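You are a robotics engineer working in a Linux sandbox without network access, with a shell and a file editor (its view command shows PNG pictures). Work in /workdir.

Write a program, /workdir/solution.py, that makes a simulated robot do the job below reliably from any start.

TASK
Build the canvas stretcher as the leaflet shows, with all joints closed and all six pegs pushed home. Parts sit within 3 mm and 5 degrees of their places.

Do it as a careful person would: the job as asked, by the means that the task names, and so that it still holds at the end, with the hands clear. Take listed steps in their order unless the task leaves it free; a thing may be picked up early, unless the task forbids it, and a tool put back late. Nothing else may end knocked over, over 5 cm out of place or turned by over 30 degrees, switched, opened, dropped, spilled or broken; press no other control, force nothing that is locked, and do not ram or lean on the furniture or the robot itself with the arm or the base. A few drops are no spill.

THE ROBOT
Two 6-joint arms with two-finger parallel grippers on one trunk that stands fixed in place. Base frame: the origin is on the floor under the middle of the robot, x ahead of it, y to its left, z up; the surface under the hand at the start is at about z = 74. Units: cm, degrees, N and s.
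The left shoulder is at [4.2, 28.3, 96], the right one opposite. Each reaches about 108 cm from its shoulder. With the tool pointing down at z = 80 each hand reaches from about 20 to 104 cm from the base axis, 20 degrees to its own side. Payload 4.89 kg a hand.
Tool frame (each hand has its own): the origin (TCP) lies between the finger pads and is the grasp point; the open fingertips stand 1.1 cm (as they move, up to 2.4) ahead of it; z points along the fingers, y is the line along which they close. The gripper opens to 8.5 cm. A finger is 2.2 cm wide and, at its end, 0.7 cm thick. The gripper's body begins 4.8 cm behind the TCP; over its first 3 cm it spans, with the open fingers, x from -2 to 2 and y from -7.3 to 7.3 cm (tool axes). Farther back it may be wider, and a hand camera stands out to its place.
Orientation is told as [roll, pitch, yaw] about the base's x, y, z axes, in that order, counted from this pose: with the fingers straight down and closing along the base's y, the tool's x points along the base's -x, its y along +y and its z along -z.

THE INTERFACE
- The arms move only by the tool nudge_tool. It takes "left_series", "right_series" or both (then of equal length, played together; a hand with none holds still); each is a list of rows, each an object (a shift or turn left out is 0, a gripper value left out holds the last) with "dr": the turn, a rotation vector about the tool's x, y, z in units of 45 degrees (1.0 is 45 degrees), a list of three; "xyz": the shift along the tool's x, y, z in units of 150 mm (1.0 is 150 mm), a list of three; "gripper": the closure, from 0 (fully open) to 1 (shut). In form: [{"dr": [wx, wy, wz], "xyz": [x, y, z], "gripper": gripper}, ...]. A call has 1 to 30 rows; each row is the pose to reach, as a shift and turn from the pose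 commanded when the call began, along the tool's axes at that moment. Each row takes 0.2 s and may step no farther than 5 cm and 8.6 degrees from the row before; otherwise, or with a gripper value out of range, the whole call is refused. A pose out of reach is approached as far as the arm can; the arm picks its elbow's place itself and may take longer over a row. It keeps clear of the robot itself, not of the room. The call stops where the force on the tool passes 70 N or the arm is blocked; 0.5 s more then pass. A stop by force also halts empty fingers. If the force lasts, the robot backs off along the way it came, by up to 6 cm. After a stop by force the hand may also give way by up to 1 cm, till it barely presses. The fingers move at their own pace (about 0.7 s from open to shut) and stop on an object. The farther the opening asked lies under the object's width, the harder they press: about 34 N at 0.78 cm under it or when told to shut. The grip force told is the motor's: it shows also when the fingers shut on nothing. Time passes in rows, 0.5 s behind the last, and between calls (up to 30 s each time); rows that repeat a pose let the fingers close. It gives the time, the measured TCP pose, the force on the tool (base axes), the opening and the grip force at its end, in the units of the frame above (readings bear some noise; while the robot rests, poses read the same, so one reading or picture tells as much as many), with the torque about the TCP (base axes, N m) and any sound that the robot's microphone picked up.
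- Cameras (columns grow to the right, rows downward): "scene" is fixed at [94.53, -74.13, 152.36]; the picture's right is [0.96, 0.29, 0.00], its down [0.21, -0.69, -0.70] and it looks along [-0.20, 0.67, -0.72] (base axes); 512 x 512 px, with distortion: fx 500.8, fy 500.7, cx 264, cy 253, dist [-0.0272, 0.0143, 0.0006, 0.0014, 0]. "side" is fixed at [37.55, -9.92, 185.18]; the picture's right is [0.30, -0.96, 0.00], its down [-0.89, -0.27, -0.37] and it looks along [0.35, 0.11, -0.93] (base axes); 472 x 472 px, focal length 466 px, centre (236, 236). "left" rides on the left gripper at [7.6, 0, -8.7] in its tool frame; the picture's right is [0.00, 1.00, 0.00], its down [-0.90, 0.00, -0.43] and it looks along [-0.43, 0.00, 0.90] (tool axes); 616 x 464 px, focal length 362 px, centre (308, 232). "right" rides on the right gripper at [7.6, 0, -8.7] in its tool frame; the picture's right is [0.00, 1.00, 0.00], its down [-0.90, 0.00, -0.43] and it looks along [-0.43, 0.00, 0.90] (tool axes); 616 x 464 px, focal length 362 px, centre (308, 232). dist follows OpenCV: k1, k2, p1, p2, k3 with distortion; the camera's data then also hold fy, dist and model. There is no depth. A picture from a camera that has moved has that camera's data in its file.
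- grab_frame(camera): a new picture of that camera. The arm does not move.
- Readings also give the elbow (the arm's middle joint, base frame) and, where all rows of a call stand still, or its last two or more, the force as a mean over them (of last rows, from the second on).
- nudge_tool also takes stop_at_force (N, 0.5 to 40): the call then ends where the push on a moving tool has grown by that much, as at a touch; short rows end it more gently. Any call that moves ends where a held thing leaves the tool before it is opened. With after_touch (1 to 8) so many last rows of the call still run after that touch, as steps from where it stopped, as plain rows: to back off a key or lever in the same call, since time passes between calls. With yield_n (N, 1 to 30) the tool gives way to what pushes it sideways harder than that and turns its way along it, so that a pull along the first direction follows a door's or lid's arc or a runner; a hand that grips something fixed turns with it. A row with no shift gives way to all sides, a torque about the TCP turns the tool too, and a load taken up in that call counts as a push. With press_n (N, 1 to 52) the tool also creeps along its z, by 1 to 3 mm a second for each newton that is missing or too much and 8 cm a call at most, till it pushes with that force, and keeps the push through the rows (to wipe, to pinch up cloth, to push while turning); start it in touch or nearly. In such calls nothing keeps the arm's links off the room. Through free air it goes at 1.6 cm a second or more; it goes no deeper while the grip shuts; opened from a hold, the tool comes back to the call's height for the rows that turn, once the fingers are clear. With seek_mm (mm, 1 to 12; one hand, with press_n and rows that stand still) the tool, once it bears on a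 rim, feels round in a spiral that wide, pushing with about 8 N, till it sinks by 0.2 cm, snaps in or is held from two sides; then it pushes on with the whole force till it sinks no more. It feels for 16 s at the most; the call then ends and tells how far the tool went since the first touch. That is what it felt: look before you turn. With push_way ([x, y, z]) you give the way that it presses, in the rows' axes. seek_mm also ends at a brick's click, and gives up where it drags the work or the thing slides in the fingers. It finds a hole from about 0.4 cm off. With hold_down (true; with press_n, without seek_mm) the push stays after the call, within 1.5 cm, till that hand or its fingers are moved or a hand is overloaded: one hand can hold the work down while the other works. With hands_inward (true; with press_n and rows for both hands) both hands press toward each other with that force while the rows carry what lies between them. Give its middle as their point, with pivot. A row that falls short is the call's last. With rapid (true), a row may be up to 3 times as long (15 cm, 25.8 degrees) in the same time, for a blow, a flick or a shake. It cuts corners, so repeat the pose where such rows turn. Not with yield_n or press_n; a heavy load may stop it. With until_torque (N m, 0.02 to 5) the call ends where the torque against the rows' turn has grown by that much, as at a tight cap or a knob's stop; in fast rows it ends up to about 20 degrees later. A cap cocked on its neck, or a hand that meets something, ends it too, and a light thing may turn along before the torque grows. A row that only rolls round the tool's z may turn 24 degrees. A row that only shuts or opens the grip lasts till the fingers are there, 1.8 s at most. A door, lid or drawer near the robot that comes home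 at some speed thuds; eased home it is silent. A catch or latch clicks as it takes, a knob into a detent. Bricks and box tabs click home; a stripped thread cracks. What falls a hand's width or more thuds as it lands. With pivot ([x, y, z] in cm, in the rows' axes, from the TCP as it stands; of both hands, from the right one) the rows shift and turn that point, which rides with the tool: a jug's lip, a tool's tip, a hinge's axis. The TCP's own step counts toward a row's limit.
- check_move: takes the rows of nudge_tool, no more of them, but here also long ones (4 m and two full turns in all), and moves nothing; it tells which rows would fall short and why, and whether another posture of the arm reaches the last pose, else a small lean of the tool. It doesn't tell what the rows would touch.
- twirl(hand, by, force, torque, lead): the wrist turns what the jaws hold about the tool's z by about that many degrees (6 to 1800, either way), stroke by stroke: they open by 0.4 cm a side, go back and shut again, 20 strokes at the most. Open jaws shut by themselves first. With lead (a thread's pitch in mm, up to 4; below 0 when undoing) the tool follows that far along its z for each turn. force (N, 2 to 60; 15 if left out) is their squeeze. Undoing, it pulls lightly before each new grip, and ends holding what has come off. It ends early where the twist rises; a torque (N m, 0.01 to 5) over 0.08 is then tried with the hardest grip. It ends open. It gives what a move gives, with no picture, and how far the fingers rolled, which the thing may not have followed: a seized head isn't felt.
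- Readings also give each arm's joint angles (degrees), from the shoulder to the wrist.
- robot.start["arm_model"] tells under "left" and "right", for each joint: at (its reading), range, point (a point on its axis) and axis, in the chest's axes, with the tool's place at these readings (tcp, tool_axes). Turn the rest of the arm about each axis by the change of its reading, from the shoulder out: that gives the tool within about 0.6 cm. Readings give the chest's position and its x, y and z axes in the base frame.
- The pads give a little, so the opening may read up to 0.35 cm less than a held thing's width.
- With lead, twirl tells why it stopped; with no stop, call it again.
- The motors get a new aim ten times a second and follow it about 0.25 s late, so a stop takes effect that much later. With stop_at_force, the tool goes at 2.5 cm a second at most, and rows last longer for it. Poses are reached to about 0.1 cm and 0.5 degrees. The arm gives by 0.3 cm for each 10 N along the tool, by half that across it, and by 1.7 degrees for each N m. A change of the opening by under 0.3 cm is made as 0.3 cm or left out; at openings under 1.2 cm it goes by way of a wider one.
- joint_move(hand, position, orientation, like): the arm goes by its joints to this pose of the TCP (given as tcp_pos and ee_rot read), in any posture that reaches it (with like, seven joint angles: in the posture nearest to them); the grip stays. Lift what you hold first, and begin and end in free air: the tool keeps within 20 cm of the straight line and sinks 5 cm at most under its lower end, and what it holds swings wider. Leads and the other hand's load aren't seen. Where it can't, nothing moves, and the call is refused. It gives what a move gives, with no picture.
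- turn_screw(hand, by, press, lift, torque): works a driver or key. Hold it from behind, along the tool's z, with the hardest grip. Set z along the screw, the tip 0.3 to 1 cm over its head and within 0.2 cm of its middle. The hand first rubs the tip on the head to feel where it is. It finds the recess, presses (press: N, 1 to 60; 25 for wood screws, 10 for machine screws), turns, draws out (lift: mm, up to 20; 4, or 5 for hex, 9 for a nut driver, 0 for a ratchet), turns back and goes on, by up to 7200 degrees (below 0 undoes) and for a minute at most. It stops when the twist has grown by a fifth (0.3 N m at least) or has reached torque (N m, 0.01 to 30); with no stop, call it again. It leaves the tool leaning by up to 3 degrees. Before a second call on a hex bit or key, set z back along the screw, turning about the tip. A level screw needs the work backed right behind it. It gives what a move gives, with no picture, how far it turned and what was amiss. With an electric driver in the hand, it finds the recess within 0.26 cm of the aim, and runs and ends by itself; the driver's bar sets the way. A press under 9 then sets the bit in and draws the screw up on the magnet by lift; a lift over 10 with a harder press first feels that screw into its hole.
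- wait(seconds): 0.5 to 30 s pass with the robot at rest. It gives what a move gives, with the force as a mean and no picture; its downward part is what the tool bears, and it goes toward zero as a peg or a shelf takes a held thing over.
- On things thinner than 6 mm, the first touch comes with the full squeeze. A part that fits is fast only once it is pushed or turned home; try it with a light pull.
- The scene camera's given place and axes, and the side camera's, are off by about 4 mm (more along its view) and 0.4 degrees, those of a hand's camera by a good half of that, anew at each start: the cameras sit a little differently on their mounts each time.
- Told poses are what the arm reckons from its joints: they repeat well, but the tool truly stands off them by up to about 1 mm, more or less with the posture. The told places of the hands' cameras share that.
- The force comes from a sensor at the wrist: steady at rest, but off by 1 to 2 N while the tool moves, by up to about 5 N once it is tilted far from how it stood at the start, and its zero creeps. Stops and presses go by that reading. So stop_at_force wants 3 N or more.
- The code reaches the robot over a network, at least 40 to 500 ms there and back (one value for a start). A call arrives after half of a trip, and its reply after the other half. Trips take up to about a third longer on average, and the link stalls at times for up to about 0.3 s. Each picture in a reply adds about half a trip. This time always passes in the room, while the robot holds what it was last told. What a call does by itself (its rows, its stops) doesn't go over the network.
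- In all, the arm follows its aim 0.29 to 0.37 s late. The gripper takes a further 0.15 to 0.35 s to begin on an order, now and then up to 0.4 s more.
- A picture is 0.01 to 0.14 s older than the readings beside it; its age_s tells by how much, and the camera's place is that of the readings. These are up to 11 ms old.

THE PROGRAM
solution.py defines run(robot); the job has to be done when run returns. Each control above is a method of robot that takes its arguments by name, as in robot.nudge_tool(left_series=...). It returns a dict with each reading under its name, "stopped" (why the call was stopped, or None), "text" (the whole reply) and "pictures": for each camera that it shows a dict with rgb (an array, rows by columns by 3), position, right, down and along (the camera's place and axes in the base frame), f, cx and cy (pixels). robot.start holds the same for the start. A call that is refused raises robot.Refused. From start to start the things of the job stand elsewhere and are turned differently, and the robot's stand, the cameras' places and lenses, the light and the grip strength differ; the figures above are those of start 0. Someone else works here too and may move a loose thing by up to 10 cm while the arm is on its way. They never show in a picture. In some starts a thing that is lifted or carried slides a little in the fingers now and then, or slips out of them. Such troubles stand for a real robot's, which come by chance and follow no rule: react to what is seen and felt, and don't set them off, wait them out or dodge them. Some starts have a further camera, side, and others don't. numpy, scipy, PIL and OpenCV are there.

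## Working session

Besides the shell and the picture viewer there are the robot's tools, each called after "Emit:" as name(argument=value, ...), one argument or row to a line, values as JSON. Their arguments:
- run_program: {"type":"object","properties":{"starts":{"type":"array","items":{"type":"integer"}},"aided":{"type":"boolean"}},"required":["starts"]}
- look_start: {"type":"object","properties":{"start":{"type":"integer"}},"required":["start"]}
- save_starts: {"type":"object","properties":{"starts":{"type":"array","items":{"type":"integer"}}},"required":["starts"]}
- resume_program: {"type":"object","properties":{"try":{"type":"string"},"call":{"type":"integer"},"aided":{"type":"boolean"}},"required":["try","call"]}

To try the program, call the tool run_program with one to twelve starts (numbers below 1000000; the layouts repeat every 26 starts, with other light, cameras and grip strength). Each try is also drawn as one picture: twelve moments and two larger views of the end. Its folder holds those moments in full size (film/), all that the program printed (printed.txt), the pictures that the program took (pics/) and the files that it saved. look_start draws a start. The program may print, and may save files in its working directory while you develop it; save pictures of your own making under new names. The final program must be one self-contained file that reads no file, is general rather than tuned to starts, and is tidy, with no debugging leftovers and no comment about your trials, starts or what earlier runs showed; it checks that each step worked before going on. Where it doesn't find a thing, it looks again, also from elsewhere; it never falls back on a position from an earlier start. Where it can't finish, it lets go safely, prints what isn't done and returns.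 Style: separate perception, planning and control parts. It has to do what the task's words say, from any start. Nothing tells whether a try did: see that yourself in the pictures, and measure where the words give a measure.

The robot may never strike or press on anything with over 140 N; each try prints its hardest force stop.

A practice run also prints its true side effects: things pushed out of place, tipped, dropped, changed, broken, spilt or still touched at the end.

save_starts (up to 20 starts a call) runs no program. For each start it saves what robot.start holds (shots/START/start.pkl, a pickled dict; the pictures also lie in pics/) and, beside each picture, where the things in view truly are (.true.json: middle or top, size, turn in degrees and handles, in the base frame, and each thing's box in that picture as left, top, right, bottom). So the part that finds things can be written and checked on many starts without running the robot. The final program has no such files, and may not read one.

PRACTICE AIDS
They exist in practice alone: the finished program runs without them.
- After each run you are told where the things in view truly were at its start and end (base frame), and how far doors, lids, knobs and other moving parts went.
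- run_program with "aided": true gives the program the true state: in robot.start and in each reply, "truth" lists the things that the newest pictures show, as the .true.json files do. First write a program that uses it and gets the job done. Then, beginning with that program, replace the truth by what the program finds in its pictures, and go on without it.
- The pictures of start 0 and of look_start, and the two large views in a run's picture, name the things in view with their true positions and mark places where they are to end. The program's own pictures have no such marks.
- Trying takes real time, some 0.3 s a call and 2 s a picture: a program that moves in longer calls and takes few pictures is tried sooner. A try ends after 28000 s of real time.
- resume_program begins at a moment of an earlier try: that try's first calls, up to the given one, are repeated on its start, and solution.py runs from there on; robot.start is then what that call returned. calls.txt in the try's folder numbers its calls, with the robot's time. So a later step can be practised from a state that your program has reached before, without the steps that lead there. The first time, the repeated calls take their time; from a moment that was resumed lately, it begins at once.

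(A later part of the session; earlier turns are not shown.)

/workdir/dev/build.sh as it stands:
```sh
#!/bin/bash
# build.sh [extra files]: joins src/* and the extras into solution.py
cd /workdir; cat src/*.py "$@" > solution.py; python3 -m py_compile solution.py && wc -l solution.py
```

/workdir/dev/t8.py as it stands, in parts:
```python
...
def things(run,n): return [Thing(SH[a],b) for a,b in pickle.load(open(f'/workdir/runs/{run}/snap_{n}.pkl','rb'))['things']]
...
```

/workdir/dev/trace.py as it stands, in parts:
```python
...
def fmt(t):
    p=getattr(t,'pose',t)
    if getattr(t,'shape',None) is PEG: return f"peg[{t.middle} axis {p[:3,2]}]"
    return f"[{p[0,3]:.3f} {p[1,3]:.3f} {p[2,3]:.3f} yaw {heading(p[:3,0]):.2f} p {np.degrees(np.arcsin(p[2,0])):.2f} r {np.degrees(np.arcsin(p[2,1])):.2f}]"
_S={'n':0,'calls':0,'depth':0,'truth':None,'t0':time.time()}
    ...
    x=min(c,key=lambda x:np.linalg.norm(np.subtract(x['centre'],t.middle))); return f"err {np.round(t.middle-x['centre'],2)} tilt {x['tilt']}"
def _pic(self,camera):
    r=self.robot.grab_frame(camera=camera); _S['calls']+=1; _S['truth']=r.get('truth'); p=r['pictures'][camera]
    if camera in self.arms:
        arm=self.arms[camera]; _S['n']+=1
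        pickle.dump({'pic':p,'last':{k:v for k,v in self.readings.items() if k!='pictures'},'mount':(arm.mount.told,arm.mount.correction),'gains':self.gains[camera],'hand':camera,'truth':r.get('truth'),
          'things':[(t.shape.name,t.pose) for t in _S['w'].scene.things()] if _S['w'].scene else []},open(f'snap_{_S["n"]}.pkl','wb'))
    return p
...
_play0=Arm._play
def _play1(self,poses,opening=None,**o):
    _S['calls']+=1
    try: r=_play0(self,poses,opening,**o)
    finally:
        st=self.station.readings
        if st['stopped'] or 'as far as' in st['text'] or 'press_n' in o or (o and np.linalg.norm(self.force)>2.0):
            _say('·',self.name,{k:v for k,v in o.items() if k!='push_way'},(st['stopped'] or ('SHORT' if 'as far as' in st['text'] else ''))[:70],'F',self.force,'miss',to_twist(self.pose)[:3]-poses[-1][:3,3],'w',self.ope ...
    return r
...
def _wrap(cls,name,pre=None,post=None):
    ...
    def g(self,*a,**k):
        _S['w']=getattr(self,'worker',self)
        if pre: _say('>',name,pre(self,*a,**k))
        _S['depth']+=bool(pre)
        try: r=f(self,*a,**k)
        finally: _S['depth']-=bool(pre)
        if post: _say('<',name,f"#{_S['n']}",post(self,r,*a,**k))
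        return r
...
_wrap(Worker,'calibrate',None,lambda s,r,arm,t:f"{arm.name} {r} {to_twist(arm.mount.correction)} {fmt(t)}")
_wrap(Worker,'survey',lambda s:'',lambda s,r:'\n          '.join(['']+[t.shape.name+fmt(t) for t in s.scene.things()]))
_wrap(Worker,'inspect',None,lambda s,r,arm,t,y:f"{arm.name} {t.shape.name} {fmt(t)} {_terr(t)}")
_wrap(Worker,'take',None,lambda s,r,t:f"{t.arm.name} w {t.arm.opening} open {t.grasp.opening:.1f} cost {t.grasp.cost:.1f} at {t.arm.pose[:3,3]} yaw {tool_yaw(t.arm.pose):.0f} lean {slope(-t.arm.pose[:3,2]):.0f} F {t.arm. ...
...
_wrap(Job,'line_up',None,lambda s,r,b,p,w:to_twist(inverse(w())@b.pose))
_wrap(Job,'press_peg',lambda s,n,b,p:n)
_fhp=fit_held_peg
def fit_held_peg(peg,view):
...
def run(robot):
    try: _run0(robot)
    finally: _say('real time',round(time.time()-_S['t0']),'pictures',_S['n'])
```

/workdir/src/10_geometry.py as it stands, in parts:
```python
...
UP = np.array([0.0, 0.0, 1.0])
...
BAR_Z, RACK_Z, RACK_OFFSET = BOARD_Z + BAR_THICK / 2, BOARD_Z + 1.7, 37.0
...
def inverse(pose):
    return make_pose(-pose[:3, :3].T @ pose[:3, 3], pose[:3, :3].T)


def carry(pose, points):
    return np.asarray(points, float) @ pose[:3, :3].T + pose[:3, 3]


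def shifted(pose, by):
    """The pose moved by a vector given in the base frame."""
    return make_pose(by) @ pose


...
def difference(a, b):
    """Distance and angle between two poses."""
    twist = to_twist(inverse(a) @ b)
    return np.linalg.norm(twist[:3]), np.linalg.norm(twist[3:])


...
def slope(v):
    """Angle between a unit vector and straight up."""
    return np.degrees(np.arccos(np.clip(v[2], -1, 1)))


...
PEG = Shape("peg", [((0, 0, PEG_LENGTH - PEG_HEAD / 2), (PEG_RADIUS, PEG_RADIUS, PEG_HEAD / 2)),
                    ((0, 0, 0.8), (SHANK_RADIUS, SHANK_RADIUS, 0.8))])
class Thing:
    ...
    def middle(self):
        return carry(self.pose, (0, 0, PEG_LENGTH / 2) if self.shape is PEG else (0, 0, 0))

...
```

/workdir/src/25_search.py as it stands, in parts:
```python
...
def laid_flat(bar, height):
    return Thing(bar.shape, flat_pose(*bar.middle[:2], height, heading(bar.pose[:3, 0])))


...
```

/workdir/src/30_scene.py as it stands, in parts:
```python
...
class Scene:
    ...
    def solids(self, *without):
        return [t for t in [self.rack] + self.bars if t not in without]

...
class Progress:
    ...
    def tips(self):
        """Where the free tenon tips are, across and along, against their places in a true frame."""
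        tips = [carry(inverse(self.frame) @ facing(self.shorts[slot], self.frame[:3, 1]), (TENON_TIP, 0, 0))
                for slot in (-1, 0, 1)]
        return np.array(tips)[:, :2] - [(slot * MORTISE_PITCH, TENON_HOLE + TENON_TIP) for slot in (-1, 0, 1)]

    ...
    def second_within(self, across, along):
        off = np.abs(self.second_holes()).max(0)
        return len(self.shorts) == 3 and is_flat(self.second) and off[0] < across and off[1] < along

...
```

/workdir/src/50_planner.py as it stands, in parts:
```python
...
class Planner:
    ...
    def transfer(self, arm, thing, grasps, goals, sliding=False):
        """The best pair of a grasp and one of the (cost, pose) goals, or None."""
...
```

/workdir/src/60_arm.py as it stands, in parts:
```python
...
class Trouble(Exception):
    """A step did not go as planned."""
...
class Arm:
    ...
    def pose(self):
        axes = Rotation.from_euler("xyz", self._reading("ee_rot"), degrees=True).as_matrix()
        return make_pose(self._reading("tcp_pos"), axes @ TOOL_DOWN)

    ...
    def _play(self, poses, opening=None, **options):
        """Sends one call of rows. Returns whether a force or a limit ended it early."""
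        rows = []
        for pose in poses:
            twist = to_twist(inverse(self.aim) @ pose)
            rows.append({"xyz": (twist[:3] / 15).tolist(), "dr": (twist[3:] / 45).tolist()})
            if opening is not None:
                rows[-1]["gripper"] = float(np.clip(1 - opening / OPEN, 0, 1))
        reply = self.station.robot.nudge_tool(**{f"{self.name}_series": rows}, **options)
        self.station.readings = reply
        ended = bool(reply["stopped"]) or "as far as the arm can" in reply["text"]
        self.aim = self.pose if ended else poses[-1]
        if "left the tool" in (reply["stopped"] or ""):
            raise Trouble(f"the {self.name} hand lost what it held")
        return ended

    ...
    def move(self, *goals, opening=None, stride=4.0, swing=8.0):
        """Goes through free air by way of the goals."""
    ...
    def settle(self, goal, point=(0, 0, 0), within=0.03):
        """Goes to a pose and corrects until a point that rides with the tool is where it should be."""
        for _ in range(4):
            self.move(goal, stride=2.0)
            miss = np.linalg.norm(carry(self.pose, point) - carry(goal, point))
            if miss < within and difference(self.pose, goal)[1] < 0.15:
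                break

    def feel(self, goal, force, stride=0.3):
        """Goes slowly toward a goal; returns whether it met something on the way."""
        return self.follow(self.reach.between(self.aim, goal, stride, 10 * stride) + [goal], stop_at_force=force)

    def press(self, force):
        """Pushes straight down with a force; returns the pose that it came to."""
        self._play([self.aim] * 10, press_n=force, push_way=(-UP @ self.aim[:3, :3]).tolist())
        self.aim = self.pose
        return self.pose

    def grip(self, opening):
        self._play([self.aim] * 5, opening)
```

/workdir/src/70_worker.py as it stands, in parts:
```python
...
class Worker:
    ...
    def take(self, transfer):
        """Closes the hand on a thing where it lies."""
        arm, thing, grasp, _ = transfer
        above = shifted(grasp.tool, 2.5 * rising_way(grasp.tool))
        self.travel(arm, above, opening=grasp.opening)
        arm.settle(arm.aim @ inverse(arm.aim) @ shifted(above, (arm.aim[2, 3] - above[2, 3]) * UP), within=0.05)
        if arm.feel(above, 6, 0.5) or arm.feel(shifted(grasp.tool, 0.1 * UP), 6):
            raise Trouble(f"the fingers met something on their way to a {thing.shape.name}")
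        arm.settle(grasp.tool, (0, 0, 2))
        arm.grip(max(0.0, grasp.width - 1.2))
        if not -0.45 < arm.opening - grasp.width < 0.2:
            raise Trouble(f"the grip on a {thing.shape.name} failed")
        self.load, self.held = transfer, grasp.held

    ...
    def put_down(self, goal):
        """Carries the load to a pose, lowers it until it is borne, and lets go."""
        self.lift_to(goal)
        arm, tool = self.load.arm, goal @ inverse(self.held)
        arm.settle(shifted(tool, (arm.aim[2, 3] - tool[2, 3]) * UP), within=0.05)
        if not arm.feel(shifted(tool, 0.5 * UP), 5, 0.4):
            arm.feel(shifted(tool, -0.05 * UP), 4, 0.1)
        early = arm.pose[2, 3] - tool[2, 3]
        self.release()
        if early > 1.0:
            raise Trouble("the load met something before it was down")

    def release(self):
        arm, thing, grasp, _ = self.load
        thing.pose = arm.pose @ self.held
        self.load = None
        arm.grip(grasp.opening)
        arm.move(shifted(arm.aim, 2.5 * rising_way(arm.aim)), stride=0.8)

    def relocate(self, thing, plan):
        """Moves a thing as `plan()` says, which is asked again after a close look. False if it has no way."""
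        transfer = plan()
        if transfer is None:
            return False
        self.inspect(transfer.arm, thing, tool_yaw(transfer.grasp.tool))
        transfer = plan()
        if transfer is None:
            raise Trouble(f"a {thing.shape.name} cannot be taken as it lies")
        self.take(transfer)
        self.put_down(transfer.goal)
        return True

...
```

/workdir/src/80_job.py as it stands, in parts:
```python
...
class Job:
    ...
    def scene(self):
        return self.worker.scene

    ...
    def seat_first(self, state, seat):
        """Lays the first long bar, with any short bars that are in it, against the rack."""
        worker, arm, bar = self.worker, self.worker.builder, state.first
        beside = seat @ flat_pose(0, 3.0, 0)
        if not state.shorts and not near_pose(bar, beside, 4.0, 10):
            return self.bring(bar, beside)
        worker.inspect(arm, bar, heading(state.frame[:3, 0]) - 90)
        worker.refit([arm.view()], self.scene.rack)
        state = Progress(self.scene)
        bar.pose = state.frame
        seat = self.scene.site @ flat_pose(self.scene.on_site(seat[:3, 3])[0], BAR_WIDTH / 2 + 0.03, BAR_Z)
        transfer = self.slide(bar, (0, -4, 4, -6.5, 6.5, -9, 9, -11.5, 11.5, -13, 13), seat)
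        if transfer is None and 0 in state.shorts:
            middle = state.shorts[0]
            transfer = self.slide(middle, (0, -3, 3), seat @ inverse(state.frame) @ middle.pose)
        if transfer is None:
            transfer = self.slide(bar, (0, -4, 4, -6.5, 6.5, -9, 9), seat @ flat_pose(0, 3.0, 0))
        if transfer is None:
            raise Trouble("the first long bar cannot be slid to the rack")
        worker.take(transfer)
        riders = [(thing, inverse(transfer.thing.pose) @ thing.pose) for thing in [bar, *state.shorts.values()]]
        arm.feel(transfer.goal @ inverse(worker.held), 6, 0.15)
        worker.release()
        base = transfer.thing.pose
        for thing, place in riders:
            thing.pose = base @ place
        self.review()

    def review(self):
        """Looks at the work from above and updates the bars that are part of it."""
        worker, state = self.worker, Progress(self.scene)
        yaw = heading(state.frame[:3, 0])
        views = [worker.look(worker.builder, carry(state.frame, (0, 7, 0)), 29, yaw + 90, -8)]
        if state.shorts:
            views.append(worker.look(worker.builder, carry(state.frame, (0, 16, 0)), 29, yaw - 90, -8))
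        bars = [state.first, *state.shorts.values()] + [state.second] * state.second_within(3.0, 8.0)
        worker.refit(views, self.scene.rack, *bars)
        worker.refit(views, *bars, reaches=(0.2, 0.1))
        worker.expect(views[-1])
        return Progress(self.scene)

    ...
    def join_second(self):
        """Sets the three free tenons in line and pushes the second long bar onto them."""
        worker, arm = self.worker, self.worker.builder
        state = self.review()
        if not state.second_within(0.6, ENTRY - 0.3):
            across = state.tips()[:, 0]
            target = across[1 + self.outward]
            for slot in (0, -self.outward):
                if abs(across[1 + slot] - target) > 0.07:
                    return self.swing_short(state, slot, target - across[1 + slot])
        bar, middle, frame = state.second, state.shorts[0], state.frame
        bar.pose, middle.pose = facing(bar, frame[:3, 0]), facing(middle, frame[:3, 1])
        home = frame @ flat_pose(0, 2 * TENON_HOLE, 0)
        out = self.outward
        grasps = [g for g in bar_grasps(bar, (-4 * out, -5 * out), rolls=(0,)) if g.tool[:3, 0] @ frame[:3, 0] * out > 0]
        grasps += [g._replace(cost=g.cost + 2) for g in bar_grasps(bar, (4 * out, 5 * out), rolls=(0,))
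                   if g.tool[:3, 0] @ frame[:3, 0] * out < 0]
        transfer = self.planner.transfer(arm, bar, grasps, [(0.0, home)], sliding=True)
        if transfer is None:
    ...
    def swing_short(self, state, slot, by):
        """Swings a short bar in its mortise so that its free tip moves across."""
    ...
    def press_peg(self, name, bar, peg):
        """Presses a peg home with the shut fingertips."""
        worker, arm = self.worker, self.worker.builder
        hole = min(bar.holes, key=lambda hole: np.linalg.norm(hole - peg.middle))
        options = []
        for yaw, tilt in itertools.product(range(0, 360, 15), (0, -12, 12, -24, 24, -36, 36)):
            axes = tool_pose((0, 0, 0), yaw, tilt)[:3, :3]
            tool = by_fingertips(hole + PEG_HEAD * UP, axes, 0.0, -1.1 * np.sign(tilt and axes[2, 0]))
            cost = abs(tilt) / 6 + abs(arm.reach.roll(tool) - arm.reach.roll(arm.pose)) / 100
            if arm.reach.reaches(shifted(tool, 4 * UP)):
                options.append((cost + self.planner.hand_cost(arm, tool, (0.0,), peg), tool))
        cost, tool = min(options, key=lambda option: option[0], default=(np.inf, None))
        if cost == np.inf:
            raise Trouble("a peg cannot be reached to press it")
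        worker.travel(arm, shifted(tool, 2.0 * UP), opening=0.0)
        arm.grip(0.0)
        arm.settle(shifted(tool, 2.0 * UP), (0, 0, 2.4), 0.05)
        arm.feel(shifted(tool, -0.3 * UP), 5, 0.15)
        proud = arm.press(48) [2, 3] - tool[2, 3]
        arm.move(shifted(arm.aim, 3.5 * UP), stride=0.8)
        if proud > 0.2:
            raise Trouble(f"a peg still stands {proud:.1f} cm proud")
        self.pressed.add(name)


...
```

```bash
cd /workdir && sed -i 's/^SHOULDER, TENON_HOLE, TENON_TIP = .*/SHOULDER, TENON_HOLE, TENON_TIP = 8.6, 10.3, 11.75/' src/10_geometry.py && python3 - <<'E'
import re
def sub(path, old, new, count=1):
    s=open(path).read()
    assert s.count(old)>=1, (path, old)
    open(path,'w').write(s.replace(old,new,count))
w='src/70_worker.py'
sub(w,'''        arm.settle(arm.aim @ inverse(arm.aim) @ shifted(above, (arm.aim[2, 3] - above[2, 3]) * UP), within=0.05)
        if arm.feel(above, 6, 0.5) or arm.feel(shifted(grasp.tool, 0.1 * UP), 6):
            raise Trouble(f"the fingers met something on their way to a {thing.shape.name}")
        arm.settle(grasp.tool, (0, 0, 2))
''','''        arm.settle(shifted(above, (arm.aim[2, 3] - above[2, 3]) * UP), (0, 0, 2), 0.08)
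        if arm.feel(above, 8, 0.5) or arm.feel(grasp.tool, 8):
            raise Trouble(f"the fingers met something on their way to a {thing.shape.name}")
        arm.settle(grasp.tool, (0, 0, 2), 0.06)
''')
sub(w,'''        arm.settle(shifted(tool, (arm.aim[2, 3] - tool[2, 3]) * UP), within=0.05)
        if not arm.feel(shifted(tool, 0.5 * UP), 5, 0.4):
            arm.feel(shifted(tool, -0.05 * UP), 4, 0.1)
''','''        arm.settle(shifted(tool, (arm.aim[2, 3] - tool[2, 3]) * UP), self.held[:3, 3], 0.1)
        arm.feel(tool, 10)
''')
sub(w,'''        thing.pose = arm.pose @ self.held
        self.load = None
        arm.grip(grasp.opening)
''','''        thing.pose = arm.pose @ self.held
        if thing.shape is not PEG:
            thing.pose = laid_flat(thing, BAR_Z).pose
        self.load = None
        arm.grip(grasp.opening)
''')
a='src/60_arm.py'
sub(a,'''        for _ in range(4):
            self.move(goal, stride=2.0)
            miss = np.linalg.norm(carry(self.pose, point) - carry(goal, point))
            if miss < within and difference(self.pose, goal)[1] < 0.15:
                break
''','''        for _ in range(4):
            miss = np.linalg.norm(carry(self.pose, point) - carry(goal, point))
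            if miss < within and difference(self.pose, goal)[1] < 0.25:
                break
            self.aim = self.pose
            self.move(goal, stride=2.0)
''')
sub(a,'''        reply = self.station.robot.nudge_tool(**{f"{self.name}_series": rows}, **options)
''','''        robot = self.station.robot
        try:
            reply = robot.nudge_tool(**{f"{self.name}_series": rows}, **options)
        except robot.Refused as refusal:
            raise Trouble(f"a move of the {self.name} arm was refused: {refusal}") from refusal
''')
j='src/80_job.py'
sub(j,'''        bars = [state.first, *state.shorts.values()] + [state.second] * state.second_within(3.0, 8.0)
''','''        bars = [state.first, *state.shorts.values()] + ([state.second] if state.second_within(3.0, 8.0) else [])
''')
sub(j,'''        riders = [(thing, inverse(transfer.thing.pose) @ thing.pose) for thing in [bar, *state.shorts.values()]]
        arm.feel(transfer.goal @ inverse(worker.held), 6, 0.15)
        worker.release()
''','''        riders = [(thing, inverse(transfer.thing.pose) @ thing.pose) for thing in [bar, *state.shorts.values()]]
        tool = transfer.goal @ inverse(worker.held)
        along = (tool[:3, 3] - arm.aim[:3, 3]) @ seat[:3, 0]
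        if state.shorts and abs(along) > 1.0:
            # A dragged short bar trails askew in its mortise; going too far and back sets it square.
            arm.feel(shifted(tool, 0.3 * np.sign(along) * seat[:3, 0]), 10, 0.2)
        arm.feel(tool, 10, 0.2)
        worker.release()
''')
sub(j,'''            across = state.tips()[:, 0]
            target = across[1 + self.outward]
            for slot in (0, -self.outward):
                if abs(across[1 + slot] - target) > 0.07:
                    return self.swing_short(state, slot, target - across[1 + slot])
''','''            across, far = state.tips()[:, 0], self.outward
            if abs(across[1 + far]) > 0.15 and self.swing_short(state, far, -across[1 + far]):
                return
            for slot in (0, -far):
                off = across[1 + far] - across[1 + slot]
                if abs(off) > 0.1 and self.swing_short(state, slot, off):
                    return
''')
sub(j,'''        if transfer is None:
            raise Trouble("a short bar cannot be gripped to set it in line")
        worker.take(transfer)
        arm.feel(goal @ inverse(bar.pose) @ arm.aim, 5, 0.05)
        worker.release()
''','''        if transfer is None:
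            return False
        worker.take(transfer)
        arm.feel(goal @ inverse(bar.pose) @ arm.aim, 8, 0.05)
        worker.release()
        return True
''')
sub(j,'arm.press(48) [2, 3]','arm.press(48)[2, 3]')
t='dev/trace.py'
sub(t,"def _pic(self,camera):\n    r=self.robot.grab_frame(camera=camera);","_T={'pic':0,'move':0}\ndef _pic(self,camera):\n    t0=time.time(); r=self.robot.grab_frame(camera=camera); _T['pic']+=time.time()-t0;")
sub(t,"    try: r=_play0(self,poses,opening,**o)\n    finally:\n","    t0=time.time(); f0=self.force\n    try: r=_play0(self,poses,opening,**o)\n    finally:\n        _T['move']+=time.time()-t0\n")
sub(t,"(o and np.linalg.norm(self.force)>2.0)","(o and np.linalg.norm(self.force-f0)>2.5)")
sub(t,"[:70],'F',self.force,","[:_S.setdefault('cut',[400]*3+[22]*9999).pop(0) if st['stopped'] else 9],'dF',self.force-f0,")
sub(t,"'pictures',_S['n'])","'pictures',_S['n'],{k:round(v) for k,v in _T.items()},'cpu',round(time.process_time()))")
sub(t,"_wrap(Job,'press_peg',lambda s,n,b,p:n)","_wrap(Job,'press_peg',lambda s,n,b,p:n)\n_wrap(Arm,'press',lambda s,f:f'{f} at {s.pose[:3,3]}',lambda s,r,f:f'{r[:3,3]} '+s.station.readings['text'][:0])")
sub(t,"_S['w']=getattr(self,'worker',self)","_S['w']=getattr(self,'worker',self if isinstance(self,Worker) else _S.get('w'))")
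sub(t,"lambda s,r:'\\n          '.join(['']+[t.shape.name+fmt(t) for t in s.scene.things()]))","lambda s,r:'\\n          '.join(['']+[t.shape.name+fmt(t) for t in s.scene.solids()]+[' '.join(f'{t.middle.round(1)}/{slope(t.pose[:3,2]):.0f}' for t in s.scene.pegs)]))")
E
dev/build.sh dev/trace.py
```

```text
2103 solution.py
```

Emit:
run_program(
  starts=[0,1,2],
  aided=true,
)

```text
start 0: the program ran to its end; ended at 1410 s after 709 calls; force stops 0; side effects: none; picture: runs/013_start0/film.png
truly, at the start (base frame, cm): long stretcher bar middle [91.5, -13.0, 75.8], turned -177.0 degrees; short stretcher bar middle [65.7, 26.9, 75.8], turned -91.0 degrees; short stretcher bar middle [75.7, 31.1, 75.8], turned 100.0 degrees; short stretcher bar middle [87.4, 37.8, 75.8], turned 65.0 degrees; stretcher peg middle [69.7, -9.9, 76.3], turned -97.0 degrees; stretcher peg middle [86.6, -28.0, 76.3], turned 125.0 degrees; stretcher peg middle [81.7, -31.9, 76.3], turned -161.0 degrees; stretcher peg middle [92.7, -39.4, 76.3], turned -17.0 degrees; stretcher peg middle [64.1, -18.9, 76.3], turned -145.0 degrees; stretcher peg middle [86.9, -43.7, 76.3], turned 158.0 degrees; long stretcher bar middle [80.4, -10.1, 75.8], turned -179.0 degrees; stretcher work board middle [79.0, -1.0, 75.3], turned -90.0 degrees
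truly, at the end (base frame, cm): long stretcher bar middle [79.1, -31.8, 75.8], turned 90.0 degrees; short stretcher bar middle [92.3, -21.5, 75.8], turned -90.0 degrees; short stretcher bar middle [79.0, -21.5, 75.8], turned 90.0 degrees; short stretcher bar middle [65.7, -21.5, 75.8], turned -90.0 degrees; stretcher peg middle [65.7, -11.2, 76.5], turned -110.0 degrees; stretcher peg middle [92.3, -11.2, 76.5], turned 120.0 degrees; stretcher peg middle [79.1, -31.8, 76.5], turned -150.0 degrees; stretcher peg middle [92.4, -31.8, 76.5], turned -28.0 degrees; stretcher peg middle [79.0, -11.2, 76.5], turned -141.0 degrees; stretcher peg middle [65.8, -31.8, 76.5], turned 166.0 degrees; long stretcher bar middle [79.0, -11.2, 75.8], turned 90.0 degrees
 ]
 620 > press_peg ('first', 1)
 623   · right {'stop_at_force': 5}  dF [-1.   0.5  4.3] miss [ 0.008 -0.027  0.23 ] w 0.0 
 623   > press 48 at [ 65.69 -11.25  80.26]
 624     · right {'press_n': 48}  dF [-12.   -5.   44.5] miss [ 0.048 -0.017  0.18 ] w 0.0 
 624   < press #101 [ 65.73 -11.24  80.21] 
 625 > set_peg long bar[ 78.934 -31.815  76.7  ]
 627   < inspect #102 right peg peg[[ 79.045 -40.522  76.4  ] axis [0. 0. 1.]] err [ 0.04 -0.02 -0.  ] tilt 0
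 631   < take #102 right w 1.37 open 3.0 cost 3.1 at [ 79.05 -40.48  79.29] yaw -120 lean 0 F [0.1 1.7 0.8]
 634   held peg #103 tip moved [-0.076  0.006  0.003] axis [0.023 0.    0.   ]
 642 > press_peg ('second', 0)
 649   · right {'stop_at_force': 5} stopped in row 17 (right hand): the force on the tool changed by as much as was asked; the commanded pose now lies on the row's line, as far along as the tool got dF [0.  0.2 1.3] miss [-0.013  0.013  0.21 ] w 0.0 
 649   > press 48 at [ 78.96 -31.79  80.24]
 650     · right {'press_n': 48}  dF [-13.5  -1.1  47.7] miss [ 0.03  0.01 -0.04] w 0.0 
 650   < press #103 [ 78.99 -31.78  80.2 ] 
 651 > set_peg long bar[ 92.273 -31.782  76.7  ]
 653   < inspect #104 right peg peg[[ 85.031 -40.466  76.4  ] axis [0. 0. 1.]] err [ 0.03  0.03 -0.  ] tilt 0
 661   < take #104 right w 1.41 open 3.0 cost 3.1 at [ 85.06 -40.43  79.27] yaw -120 lean 0 F [0.1 1.5 0.3]
 664   held peg #105 tip moved [-0.109  0.017  0.004] axis [0.024 0.    0.   ]
 672 > press_peg ('second', -1)
 675   · right {'stop_at_force': 5}  dF [-1.1 -0.6  4.6] miss [ 0.025 -0.036  0.21 ] w 0.0 
 675   > press 48 at [ 92.33 -31.82  80.24]
 676     · right {'press_n': 48}  dF [-12.5  -0.8  43.2] miss [ 0.075 -0.016  0.17 ] w 0.0 
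 676   < press #105 [ 92.38 -31.8   80.2 ] 
 677 > set_peg long bar[ 65.705 -31.767  76.7  ]
 680   < inspect #106 right peg peg[[ 73.041 -40.47   76.4  ] axis [0. 0. 1.]] err [ 0.04  0.03 -0.  ] tilt 0
 688   < take #106 right w 1.37 open 3.0 cost 3.1 at [ 73.03 -40.49  79.32] yaw -135 lean 0 F [0.5 1.4 0. ]
 691   held peg #107 tip moved [0.03  0.004 0.004] axis [0.023 0.    0.   ]
 699 > press_peg ('second', 1)
 706   · right {'stop_at_force': 5} stopped in row 17 (rig dF [-0.1 -0.1  1.7] miss [-0.021 -0.027  0.22 ] w 0.0 
 706   > press 48 at [ 65.75 -31.83  80.25]
 707     · right {'press_n': 48}  dF [-12.8  -0.6  47.5] miss [ 0.03  0.02 -0.06] w 0.0 
 707   < press #107 [ 65.78 -31.81  80.19] 
 709 real time 1359 pictures 107 {'pic': 49, 'move': 1141} cpu 153

start 1: the program crashed; ended at 1022 s after 498 calls; force stops 0; side effects: none; picture: runs/013_start1/film.png
truly, at the start (base frame, cm): long stretcher bar middle [79.0, -25.0, 75.8], turned -90.0 degrees; short stretcher bar middle [66.1, 31.4, 75.8], turned -80.0 degrees; short stretcher bar middle [81.1, 36.0, 75.8], turned -92.0 degrees; short stretcher bar middle [93.7, 31.5, 75.8], turned -88.0 degrees; stretcher peg middle [64.4, -18.5, 76.3], turned 163.0 degrees; stretcher peg middle [63.2, -38.5, 76.3], turned 129.0 degrees; stretcher peg middle [68.0, -34.4, 76.3], turned 81.0 degrees; stretcher peg middle [66.6, -41.3, 76.3], turned 88.0 degrees; stretcher peg middle [75.5, -28.8, 76.3], turned 99.0 degrees; stretcher peg middle [86.7, -31.2, 76.3], turned 21.0 degrees; long stretcher bar middle [71.6, -3.5, 75.8], turned 8.0 degrees; stretcher work board middle [79.0, -1.0, 75.3], turned -90.0 degrees
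truly, at the end (base frame, cm): long stretcher bar middle [79.1, -31.8, 75.8], turned -90.0 degrees; short stretcher bar middle [71.1, 25.1, 75.8], turned -79.0 degrees; short stretcher bar middle [81.1, 36.0, 75.8], turned -92.0 degrees; short stretcher bar middle [92.2, -21.5, 75.8], turned 91.0 degrees; stretcher peg middle [73.0, -35.5, 76.4], turned 150.0 degrees; stretcher peg middle [79.0, -35.6, 76.4], turned 121.0 degrees; stretcher peg middle [73.0, -40.5, 76.4], turned 87.0 degrees; stretcher peg middle [79.0, -40.5, 76.4], turned 90.0 degrees; stretcher peg middle [85.0, -35.5, 76.4], turned 93.0 degrees; stretcher peg middle [85.1, -40.5, 76.4], turned 16.0 degrees; long stretcher bar middle [79.0, 2.5, 75.8], turned -90.0 degrees
r way to a short bar
 368 > recover 
 371 > survey 
Looking again: not all five bars were found
 393 > recover 
 395 > survey 
 410   · right {} SHORT dF [ 0.   0.7 -0.2] miss [10.658 -5.35  -0.213] w 8.53 
Looking again: the right arm was stopped on its way: None
 410 > recover 
 412 > survey 
 426   · right {} SHORT dF [-0.1  0.5  0.6] miss [ 0.512 -0.21   0.015] w 8.53 
Looking again: the right arm was stopped on its way: None
 426 > recover 
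 428 > survey 
 444   · right {} SHORT dF [ 0.  -0.4  0.1] miss [ 9.151 -6.118 -1.475] w 8.53 
Looking again: the right arm was stopped on its way: None
 444 > recover 
 446 > survey 
 462   · right {} SHORT dF [ 0.  -0.2  0.1] miss [ 9.638 -5.96  -0.786] w 8.53 
Looking again: the right arm was stopped on its way: None
 462 > recover 
 464 > survey 
 480   · right {} SHORT dF [ 0.3  0.1 -0.2] miss [10.16 -4.15  1.39] w 8.53 
Looking again: the right arm was stopped on its way: None
 480 > recover 
 482 > survey 
 498   · right {} SHORT dF [-0.1 -0.2  0.5] miss [11.366 -5.441  1.624] w 8.53 
Looking again: the right arm was stopped on its way: None
 498 real time 862 pictures 116 {'pic': 58, 'move': 681} cpu 111
Traceback (most recent call last):
  File "solution.py", line 2102, in run
    try: _run0(robot)
         ~~~~~^^^^^^^
  File "solution.py", line 2026, in run
    job.run()
    ~~~~~~~^^
  File "solution.py", line 1678, in run
    worker.survey()
    ~~~~~~~~~~~~~^^
  File "solution.py", line 2070, in g
    try: r=f(self,*a,**k)
           ~^^^^^^^^^^^^^
  File "solution.py", line 1493, in survey
    self.travel(arm, shifted(pose, self.planner.variety * self.planner.dice.uniform(-1, 0, 3)), opening=OPEN)
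    ~~~~~~~~~~~^^^^^^^^^^^^^^^^^^^^^^^^^^^^^^^^^^^^^^^^^^^^^^^^^^^^^^^^^^^^^^^^^^^^^^^^^^^^^^^^^^^^^^^^^^^^^^
  File "solution.py", line 1396, in travel
    self._fly(arm, goals, opening)
    ~~~~~~~~~^^^^^^^^^^^^^^^^^^^^^
  File "solution.py", line 1417, in _fly
    arm.move(*way[1:], opening=opening, stride=4.8, swing=8.4)
    ~~~~~~~~^^^^^^^^^^^^^^^^^^^^^^^^^^^^^^^^^^^^^^^^^^^^^^^^^^
  File "solution.py", line 1347, in move
    raise Trouble(f"the {self.name} arm was stopped on its way: {self.station.readings['stopped']}")
<run_path>.Trouble: the right arm was stopped on its way: None

start 2: the program ran to its end; ended at 1508 s after 733 calls; force stops 0; side effects: none; picture: runs/013_start2/film.png
truly, at the start (base frame, cm): long stretcher bar middle [79.0, -25.0, 75.8], turned -90.0 degrees; short stretcher bar middle [86.7, 33.8, 75.8], turned 88.0 degrees; short stretcher bar middle [79.0, 29.0, 75.8], turned -90.0 degrees; short stretcher bar middle [94.3, 32.7, 75.8], turned 87.0 degrees; stretcher peg middle [91.9, -40.2, 76.3], turned 2.0 degrees; stretcher peg middle [66.4, -35.7, 76.3], turned 93.0 degrees; stretcher peg middle [89.0, -14.0, 76.3], turned 30.0 degrees; stretcher peg middle [88.5, -44.1, 76.3], turned 30.0 degrees; stretcher peg middle [93.3, -43.0, 76.3], turned -98.0 degrees; stretcher peg middle [77.3, -31.5, 76.3], turned -106.0 degrees; long stretcher bar middle [79.4, -2.6, 75.8], turned 15.0 degrees; stretcher work board middle [79.0, -1.0, 75.3], turned -90.0 degrees
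truly, at the end (base frame, cm): long stretcher bar middle [79.2, -31.8, 75.8], turned -90.0 degrees; short stretcher bar middle [79.1, -21.5, 75.8], turned 90.0 degrees; short stretcher bar middle [92.4, -21.5, 75.8], turned -90.0 degrees; short stretcher bar middle [65.8, -21.5, 75.8], turned 90.0 degrees; stretcher peg middle [65.8, -11.2, 76.5], turned 30.0 degrees; stretcher peg middle [65.9, -31.8, 76.5], turned 91.0 degrees; stretcher peg middle [92.4, -31.8, 76.5], turned 7.0 degrees; stretcher peg middle [92.5, -11.2, 76.5], turned 46.0 degrees; stretcher peg middle [79.1, -11.2, 76.5], turned -80.0 degrees; stretcher peg middle [79.2, -31.8, 76.5], turned -112.0 degrees; long stretcher bar middle [79.2, -11.2, 75.8], turned -90.0 degrees
 1.41 open 3.0 cost 3.2 at [ 84.92 -35.49  79.26] yaw 60 lean 0 F [-0.5  0.1  0.8]
 622   held peg #113 tip moved [-0.018 -0.005  0.002] axis [ 0.011 -0.     0.   ]
 630 > press_peg ('first', 1)
 637   · right {'stop_at_force': 5}  dF [1.2 0.6 2.5] miss [ 0.006 -0.026  0.19 ] w 0.0 
 637   > press 48 at [ 92.38 -31.84  80.22]
 638     · right {'press_n': 48}  dF [-10.   -0.7  43.2] miss [0.066 0.024 0.14 ] w 0.0 
 638   < press #113 [ 92.44 -31.79  80.17] 
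 639 > set_peg long bar[ 78.99  -11.242  76.7  ]
 642   < inspect #114 right peg peg[[ 79.015 -40.583  76.4  ] axis [-0. -0.  1.]] err [ 0.01  0.02 -0.  ] tilt 0
 650   < take #114 right w 1.41 open 3.0 cost 3.1 at [ 78.95 -40.57  79.27] yaw 60 lean 0 F [-0.2 -0.5  0.4]
 653   held peg #115 tip moved [-0.027 -0.     0.002] axis [ 0.016 -0.     0.   ]
 661 > press_peg ('second', 0)
 668   · right {'stop_at_force': 5}  dF [-1.2  0.3  4.9] miss [-0.001 -0.025  0.191] w 0.0 
 668   > press 48 at [ 79.   -11.27  80.22]
 669     · right {'press_n': 48}  dF [-13.3  -4.7  44.1] miss [ 0.019 -0.005  0.141] w 0.0 
 669   < press #115 [ 79.02 -11.25  80.17] 
 670 > set_peg long bar[ 65.701 -11.222  76.699]
 672   < inspect #116 right peg peg[[ 73.046 -40.517  76.4  ] axis [-0. -0.  1.]] err [-0.05 -0.02 -0.  ] tilt 0
 680   < take #116 right w 1.36 open 3.0 cost 3.1 at [ 73.07 -40.45  79.33] yaw 60 lean 0 F [-0.8  0.3  0.5]
 683   held peg #117 tip moved [ 0.029 -0.002  0.004] axis [ 0.023 -0.     0.   ]
 691 > press_peg ('second', -1)
 697   · right {'stop_at_force': 5}  dF [-0.8 -0.1  4.2] miss [ 0.002 -0.072  0.2  ] w 0.0 
 697   > press 48 at [ 65.75 -11.29  80.23]
 698     · right {'press_n': 48}  dF [-11.9  -5.3  44. ] miss [ 0.042 -0.052  0.16 ] w 0.0 
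 698   < press #117 [ 65.79 -11.27  80.19] 
 699 > set_peg long bar[ 92.348 -11.285  76.7  ]
 701   < inspect #118 right peg peg[[ 85.095 -40.542  76.4  ] axis [-0. -0.  1.]] err [-0.   -0.04 -0.  ] tilt 0
 712   < take #118 right w 1.36 open 3.0 cost 4.3 at [ 85.01 -40.76  79.44] yaw 60 lean 12 F [-0.5  0.7  0. ]
 715   held peg #119 tip moved [ 0.025  0.023 -0.003] axis [ 0.006  0.    -0.001]
 723 > press_peg ('second', 1)
 729   · right {'stop_at_force': 5}  dF [-0.8  0.7  3.8] miss [0.027 0.01  0.205] w 0.0 
 729   > press 48 at [ 92.6  -10.69  80.41]
 730     · right {'press_n': 48}  dF [-11.2  -2.2  44.3] miss [0.027 0.04  0.125] w 0.0 
 730   < press #119 [ 92.6  -10.66  80.33] 
 733 real time 1388 pictures 119 {'pic': 62, 'move': 1152} cpu 161
```

```bash
cd /workdir && cut -c1-230 runs/013_start1/printed.txt | sed -n 1,130p
```

```text
   0 > set_up 
  19   < calibrate #9 right True [ 0.18   0.232  0.199 -0.15   0.37  -0.027] [78.986 -38.015 76.600 yaw 0.06 p 0.00 r 0.00]
  19 > survey 
  58   < calibrate #27 left True [ 0.325  0.07  -0.001 -0.164 -0.07   0.138] [81.078 35.942 75.661 yaw 87.93 p 0.06 r 0.21]
  58 < survey #27 
          peg rack[79.043 -38.047 76.601 yaw 0.05 p 0.00 r 0.00]
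          long bar[79.031 -25.028 75.801 yaw 0.05 p 0.00 r -0.00]
          long bar[71.592 -3.534 75.800 yaw 98.08 p 0.00 r -0.00]
          short bar[93.594 31.457 75.800 yaw 92.38 p -0.00 r 0.00]
          short bar[81.070 35.930 75.800 yaw 87.93 p -0.00 r -0.00]
          short bar[66.121 31.340 75.800 yaw 100.20 p -0.00 r -0.00]
          [ 75.5 -28.9  76.3]/0 [ 86.8 -31.3  76.3]/0 [ 64.4 -18.6  76.3]/0 [ 68.  -34.7  76.3]/0 [ 66.6 -41.6  76.3]/0 [ 63.2 -38.8  76.3]/0
  58 > stow_peg pegpeg[[ 64.396 -18.614  76.3  ] axis [0. 0. 1.]]
  58   > set_peg peg rack
  63     < inspect #29 right peg peg[[ 64.364 -18.543  76.3  ] axis [-0.  0.  1.]] err [-0.04 -0.04  0.  ] tilt 0
  72     < take #29 right w 1.36 open 3.0 cost 0.0 at [ 64.33 -18.49  79.2 ] yaw -75 lean 0 F [ 0.3 -0.3  0.2]
  75     held peg #30 tip moved [-0.078  0.002  0.   ] axis [ 0.005 -0.     0.   ]
  83 > stow_peg pegpeg[[ 67.991 -34.667  76.3  ] axis [0. 0. 1.]]
  83   > set_peg peg rack
  87     < inspect #32 right peg peg[[ 67.983 -34.421  76.389] axis [-0.002  0.016  1.   ]] err [-0.02 -0.02  0.09] tilt 0
  92     < take #32 right w 1.4 open 3.0 cost 0.4 at [ 67.99 -34.41  79.25] yaw -150 lean 1 F [ 0.1 -0.3  1. ]
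  95     held peg #33 tip moved [ 0.033 -0.018  0.003] axis [ 0.015 -0.     0.   ]
 103 > stow_peg pegpeg[[ 66.579 -41.577  76.3  ] axis [0. 0. 1.]]
 103   > set_peg peg rack
 107     < inspect #35 right peg peg[[ 66.542 -41.308  76.3  ] axis [0. 0. 1.]] err [-0.06 -0.01  0.  ] tilt 0
 113     < take #35 right w 1.4 open 3.0 cost 0.5 at [ 66.56 -41.29  79.16] yaw -165 lean 0 F [0.4 0.  1. ]
 116     held peg #36 tip moved [-0.068  0.006  0.001] axis [0.005 0.    0.   ]
 124 > stow_peg pegpeg[[ 63.179 -38.812  76.3  ] axis [0. 0. 1.]]
 124   > set_peg peg rack
 129     < inspect #38 right peg peg[[ 63.126 -38.482  76.208] axis [ 0.048 -0.006  0.999]] err [-0.07  0.02 -0.09] tilt 0
 141     < take #38 right w 1.4 open 3.0 cost 0.0 at [ 63.25 -38.48  79.1 ] yaw -240 lean 3 F [0.2 0.  0.9]
 144     held peg #39 tip moved [-0.009  0.001  0.002] axis [ 0.007 -0.     0.   ]
 152 > stow_peg pegpeg[[ 75.511 -28.891  76.3  ] axis [0. 0. 1.]]
 152   > set_peg peg rack
 156     < inspect #41 right peg peg[[ 75.508 -28.803  76.3  ] axis [ 0. -0.  1.]] err [ 0.01 -0.    0.  ] tilt 0
 164     < take #41 right w 1.4 open 3.0 cost 0.7 at [ 75.49 -28.82  79.22] yaw 90 lean 0 F [ 0.5 -0.1  0.2]
 167     held peg #42 tip moved [-0.014 -0.01   0.003] axis [ 0.017 -0.     0.   ]
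 175 > stow_peg pegpeg[[ 86.783 -31.329  76.3  ] axis [0. 0. 1.]]
 175   > set_peg peg rack[ 84.996 -40.539  76.6  ]
 179     < inspect #44 right peg peg[[ 86.71  -31.218  76.3  ] axis [-0. -0.  1.]] err [ 0.01 -0.02  0.  ] tilt 0
 183     < take #44 right w 1.36 open 3.0 cost 0.5 at [ 86.69 -31.22  79.22] yaw 75 lean 0 F [0.4 0.3 0.8]
 186     held peg #45 tip moved [ 0.005 -0.004  0.002] axis [ 0.013 -0.     0.   ]
 194 > park long bar[71.592 -3.534 75.800 yaw 98.08 p 0.00 r -0.00]
 196   < inspect #46 right long bar [71.577 -3.496 75.800 yaw 98.09 p 0.00 r 0.00] err [-0.02  0.    0.  ] tilt 0
 204   < take #46 right w 3.4 open 5.4 cost 1.0 at [71.65 -3.52 77.5 ] yaw -262 lean 0 F [0.6 0.1 0.5]
 213   < put_down #46 [78.971 2.497 75.800 yaw 0.04 p 0.00 r 0.00]
 213 > seat_first [79.031 -25.028 75.801 yaw 0.05 p 0.00 r -0.00][72.347 -31.778 75.800 yaw 0.04 p 0.00 r 0.00]
 213   > bring long bar[79.031 -25.028 75.801 yaw 0.05 p 0.00 r -0.00]
 216     < inspect #47 right long bar [79.021 -24.973 75.800 yaw 0.06 p -0.00 r -0.00] err [0.02 0.03 0.  ] tilt 0
 227     < take #47 right w 3.4 open 5.4 cost 1.9 at [ 76.03 -24.98  77.52] yaw 0 lean 0 F [ 0.9 -0.3  0.4]
 230     · right {'stop_at_force': 10}  dF [-2.2 -0.7  6.1] miss [ 0.055 -0.04   0.04 ] w 3.4 
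 232     < put_down #47 [72.345 -28.778 75.800 yaw 0.04 p 0.00 r 0.00]
 232 > seat_first [72.403 -28.812 75.800 yaw 0.20 p 0.00 r 0.00][72.347 -31.778 75.800 yaw 0.04 p 0.00 r 0.00]
 235   < inspect #48 right long bar [72.420 -28.811 75.800 yaw 0.08 p 0.00 r 0.00] err [ 0.02 -0.01 -0.  ] tilt 0
 248   < take #49 right w 3.4 open 5.4 cost 2.8 at [ 68.49 -28.81  77.56] yaw 0 lean 0 F [ 0.6 -0.1 -0.2]
 249   · right {'stop_at_force': 10}  dF [-0.4  1.6  3.6] miss [-0.087 -0.024  0.07 ] w 3.4 
 254   < review #50 A [-6.823 1.778 75.800 yaw 0.09 p 0.00 r 0.00] rack [78.986 -38.032 76.600 yaw 0.20 p 0.00 r 0.00] gaps {}
 254 > bring short bar[93.594 31.457 75.800 yaw 92.38 p -0.00 r 0.00]
 257   < inspect #51 left short bar [93.654 31.446 75.800 yaw 92.42 p -0.00 r -0.00] err [-0.05 -0.05 -0.  ] tilt 0
 263   < take #51 left w 3.4 open 5.4 cost 1.0 at [93.59 31.54 77.51] yaw -268 lean 0 F [-1.1  0.   2.1]
 267   · left {'stop_at_force': 10}  dF [-1.1  0.1  2.3] miss [-0.005  0.022  0.05 ] w 3.4 
 269   < put_down #51 [75.805 14.458 75.800 yaw 0.20 p 0.00 r 0.00]
 269 > bring short bar[75.794 14.483 75.800 yaw 0.30 p 0.00 r 0.00]
 273   < inspect #52 right short bar [75.737 14.504 75.800 yaw 0.10 p 0.00 r -0.00] err [0.04 0.   0.  ] tilt 0
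 285   < take #52 right w 3.4 open 5.4 cost 1.0 at [75.68 14.48 77.44] yaw 0 lean 0 F [-0.2  0.3  1. ]
 291   · right {'stop_at_force': 10}  dF [ 0.1 -0.4  2.5] miss [0.015 0.04  0.02 ] w 3.4 
 293   < put_down #52 [85.365 -16.760 75.800 yaw -89.71 p -0.00 r 0.00]
 293 > join_short 1
 306   < take #53 right w 3.4 open 5.4 cost 1.0 at [ 85.49 -23.27  77.5 ] yaw 90 lean 0 F [0.6 0.1 0.9]
 313   < line_up #57 [-0.009  0.004  0.     0.    -0.    -0.053]
 320 < join_short #58 A [-6.822 1.756 75.800 yaw -0.09 p 0.00 r 0.00] rack [78.986 -38.032 76.600 yaw 0.20 p 0.00 r 0.00] gaps {1: -0.013}
 320 > seat_first [72.142 -31.799 75.800 yaw 0.11 p 0.00 r 0.00][78.964 -31.802 75.800 yaw 0.20 p 0.00 r 0.00]
 322   < inspect #59 right long bar [72.118 -31.837 75.800 yaw 0.06 p 0.00 r 0.00] err [ 0.02 -0.04 -0.  ] tilt 0
 332   < take #60 right w 3.4 open 5.4 cost 5.1 at [ 60.6  -31.88  77.48] yaw -0 lean 0 F [-0.1  0.7  1. ]
 342   < review #62 A [0.040 1.776 75.800 yaw -0.02 p 0.00 r -0.00] rack [79.040 -38.058 76.600 yaw 0.29 p 0.00 r 0.00] gaps {1: 0.326}
 342 > join_short 1
 353   < take #63 right w 3.4 open 5.4 cost 1.0 at [ 92.27 -27.59  77.56] yaw -269 lean 0 F [0.3 0.8 0.6]
 359 < join_short #64 A [0.092 1.748 75.800 yaw -0.23 p 0.00 r -0.00] rack [79.040 -38.058 76.600 yaw 0.29 p 0.00 r 0.00] gaps {1: 0.036}
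 359 > bring short bar[66.121 31.340 75.800 yaw 100.20 p -0.00 r -0.00]
 361   < inspect #65 right short bar [66.114 31.360 75.800 yaw 100.40 p -0.00 r -0.00] err [ 0.01 -0.04  0.  ] tilt 0
 368   · right {'stop_at_force': 8} stopped in row 9 (right hand): the force on the tool changed by as much as was asked; the commanded pose now lies on the row's line, as far along as the tool got dF [-1.2 -0.1  2. ] miss [0.077 
Looking again: the fingers met something on their way to a short bar
 368 > recover 
 371 > survey 
Looking again: not all five bars were found
 393 > recover 
 395 > survey 
 410   · right {} SHORT dF [ 0.   0.7 -0.2] miss [10.658 -5.35  -0.213] w 8.53 
Looking again: the right arm was stopped on its way: None
 410 > recover 
 412 > survey 
 426   · right {} SHORT dF [-0.1  0.5  0.6] miss [ 0.512 -0.21   0.015] w 8.53 
Looking again: the right arm was stopped on its way: None
 426 > recover 
 428 > survey 
 444   · right {} SHORT dF [ 0.  -0.4  0.1] miss [ 9.151 -6.118 -1.475] w 8.53 
Looking again: the right arm was stopped on its way: None
 444 > recover 
 446 > survey 
 462   · right {} SHORT dF [ 0.  -0.2  0.1] miss [ 9.638 -5.96  -0.786] w 8.53 
Looking again: the right arm was stopped on its way: None
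 462 > recover 
 464 > survey 
 480   · right {} SHORT dF [ 0.3  0.1 -0.2] miss [10.16 -4.15  1.39] w 8.53 
Looking again: the right arm was stopped on its way: None
 480 > recover 
 482 > survey 
 498   · right {} SHORT dF [-0.1 -0.2  0.5] miss [11.366 -5.441  1.624] w 8.53 
Looking again: the right arm was stopped on its way: None
 498 real time 862 pictures 116 {'pic': 58, 'move': 681} cpu 111
Traceback (most recent call last):
  File "solution.py", line 2102, in run
    try: _run0(robot)
         ~~~~~^^^^^^^
  File "solution.py", line 2026, in run
    job.run()
    ~~~~~~~^^
  File "solution.py", line 1678, in run
    worker.survey()
    ~~~~~~~~~~~~~^^
  File "solution.py", line 2070, in g
    try: r=f(self,*a,**k)
           ~^^^^^^^^^^^^^
  File "solution.py", line 1493, in survey
    self.travel(arm, shifted(pose, self.planner.variety * self.planner.dice.uniform(-1, 0, 3)), opening=OPEN)
    ~~~~~~~~~~~^^^^^^^^^^^^^^^^^^^^^^^^^^^^^^^^^^^^^^^^^^^^^^^^^^^^^^^^^^^^^^^^^^^^^^^^^^^^^^^^^^^^^^^^^^^^^^
```

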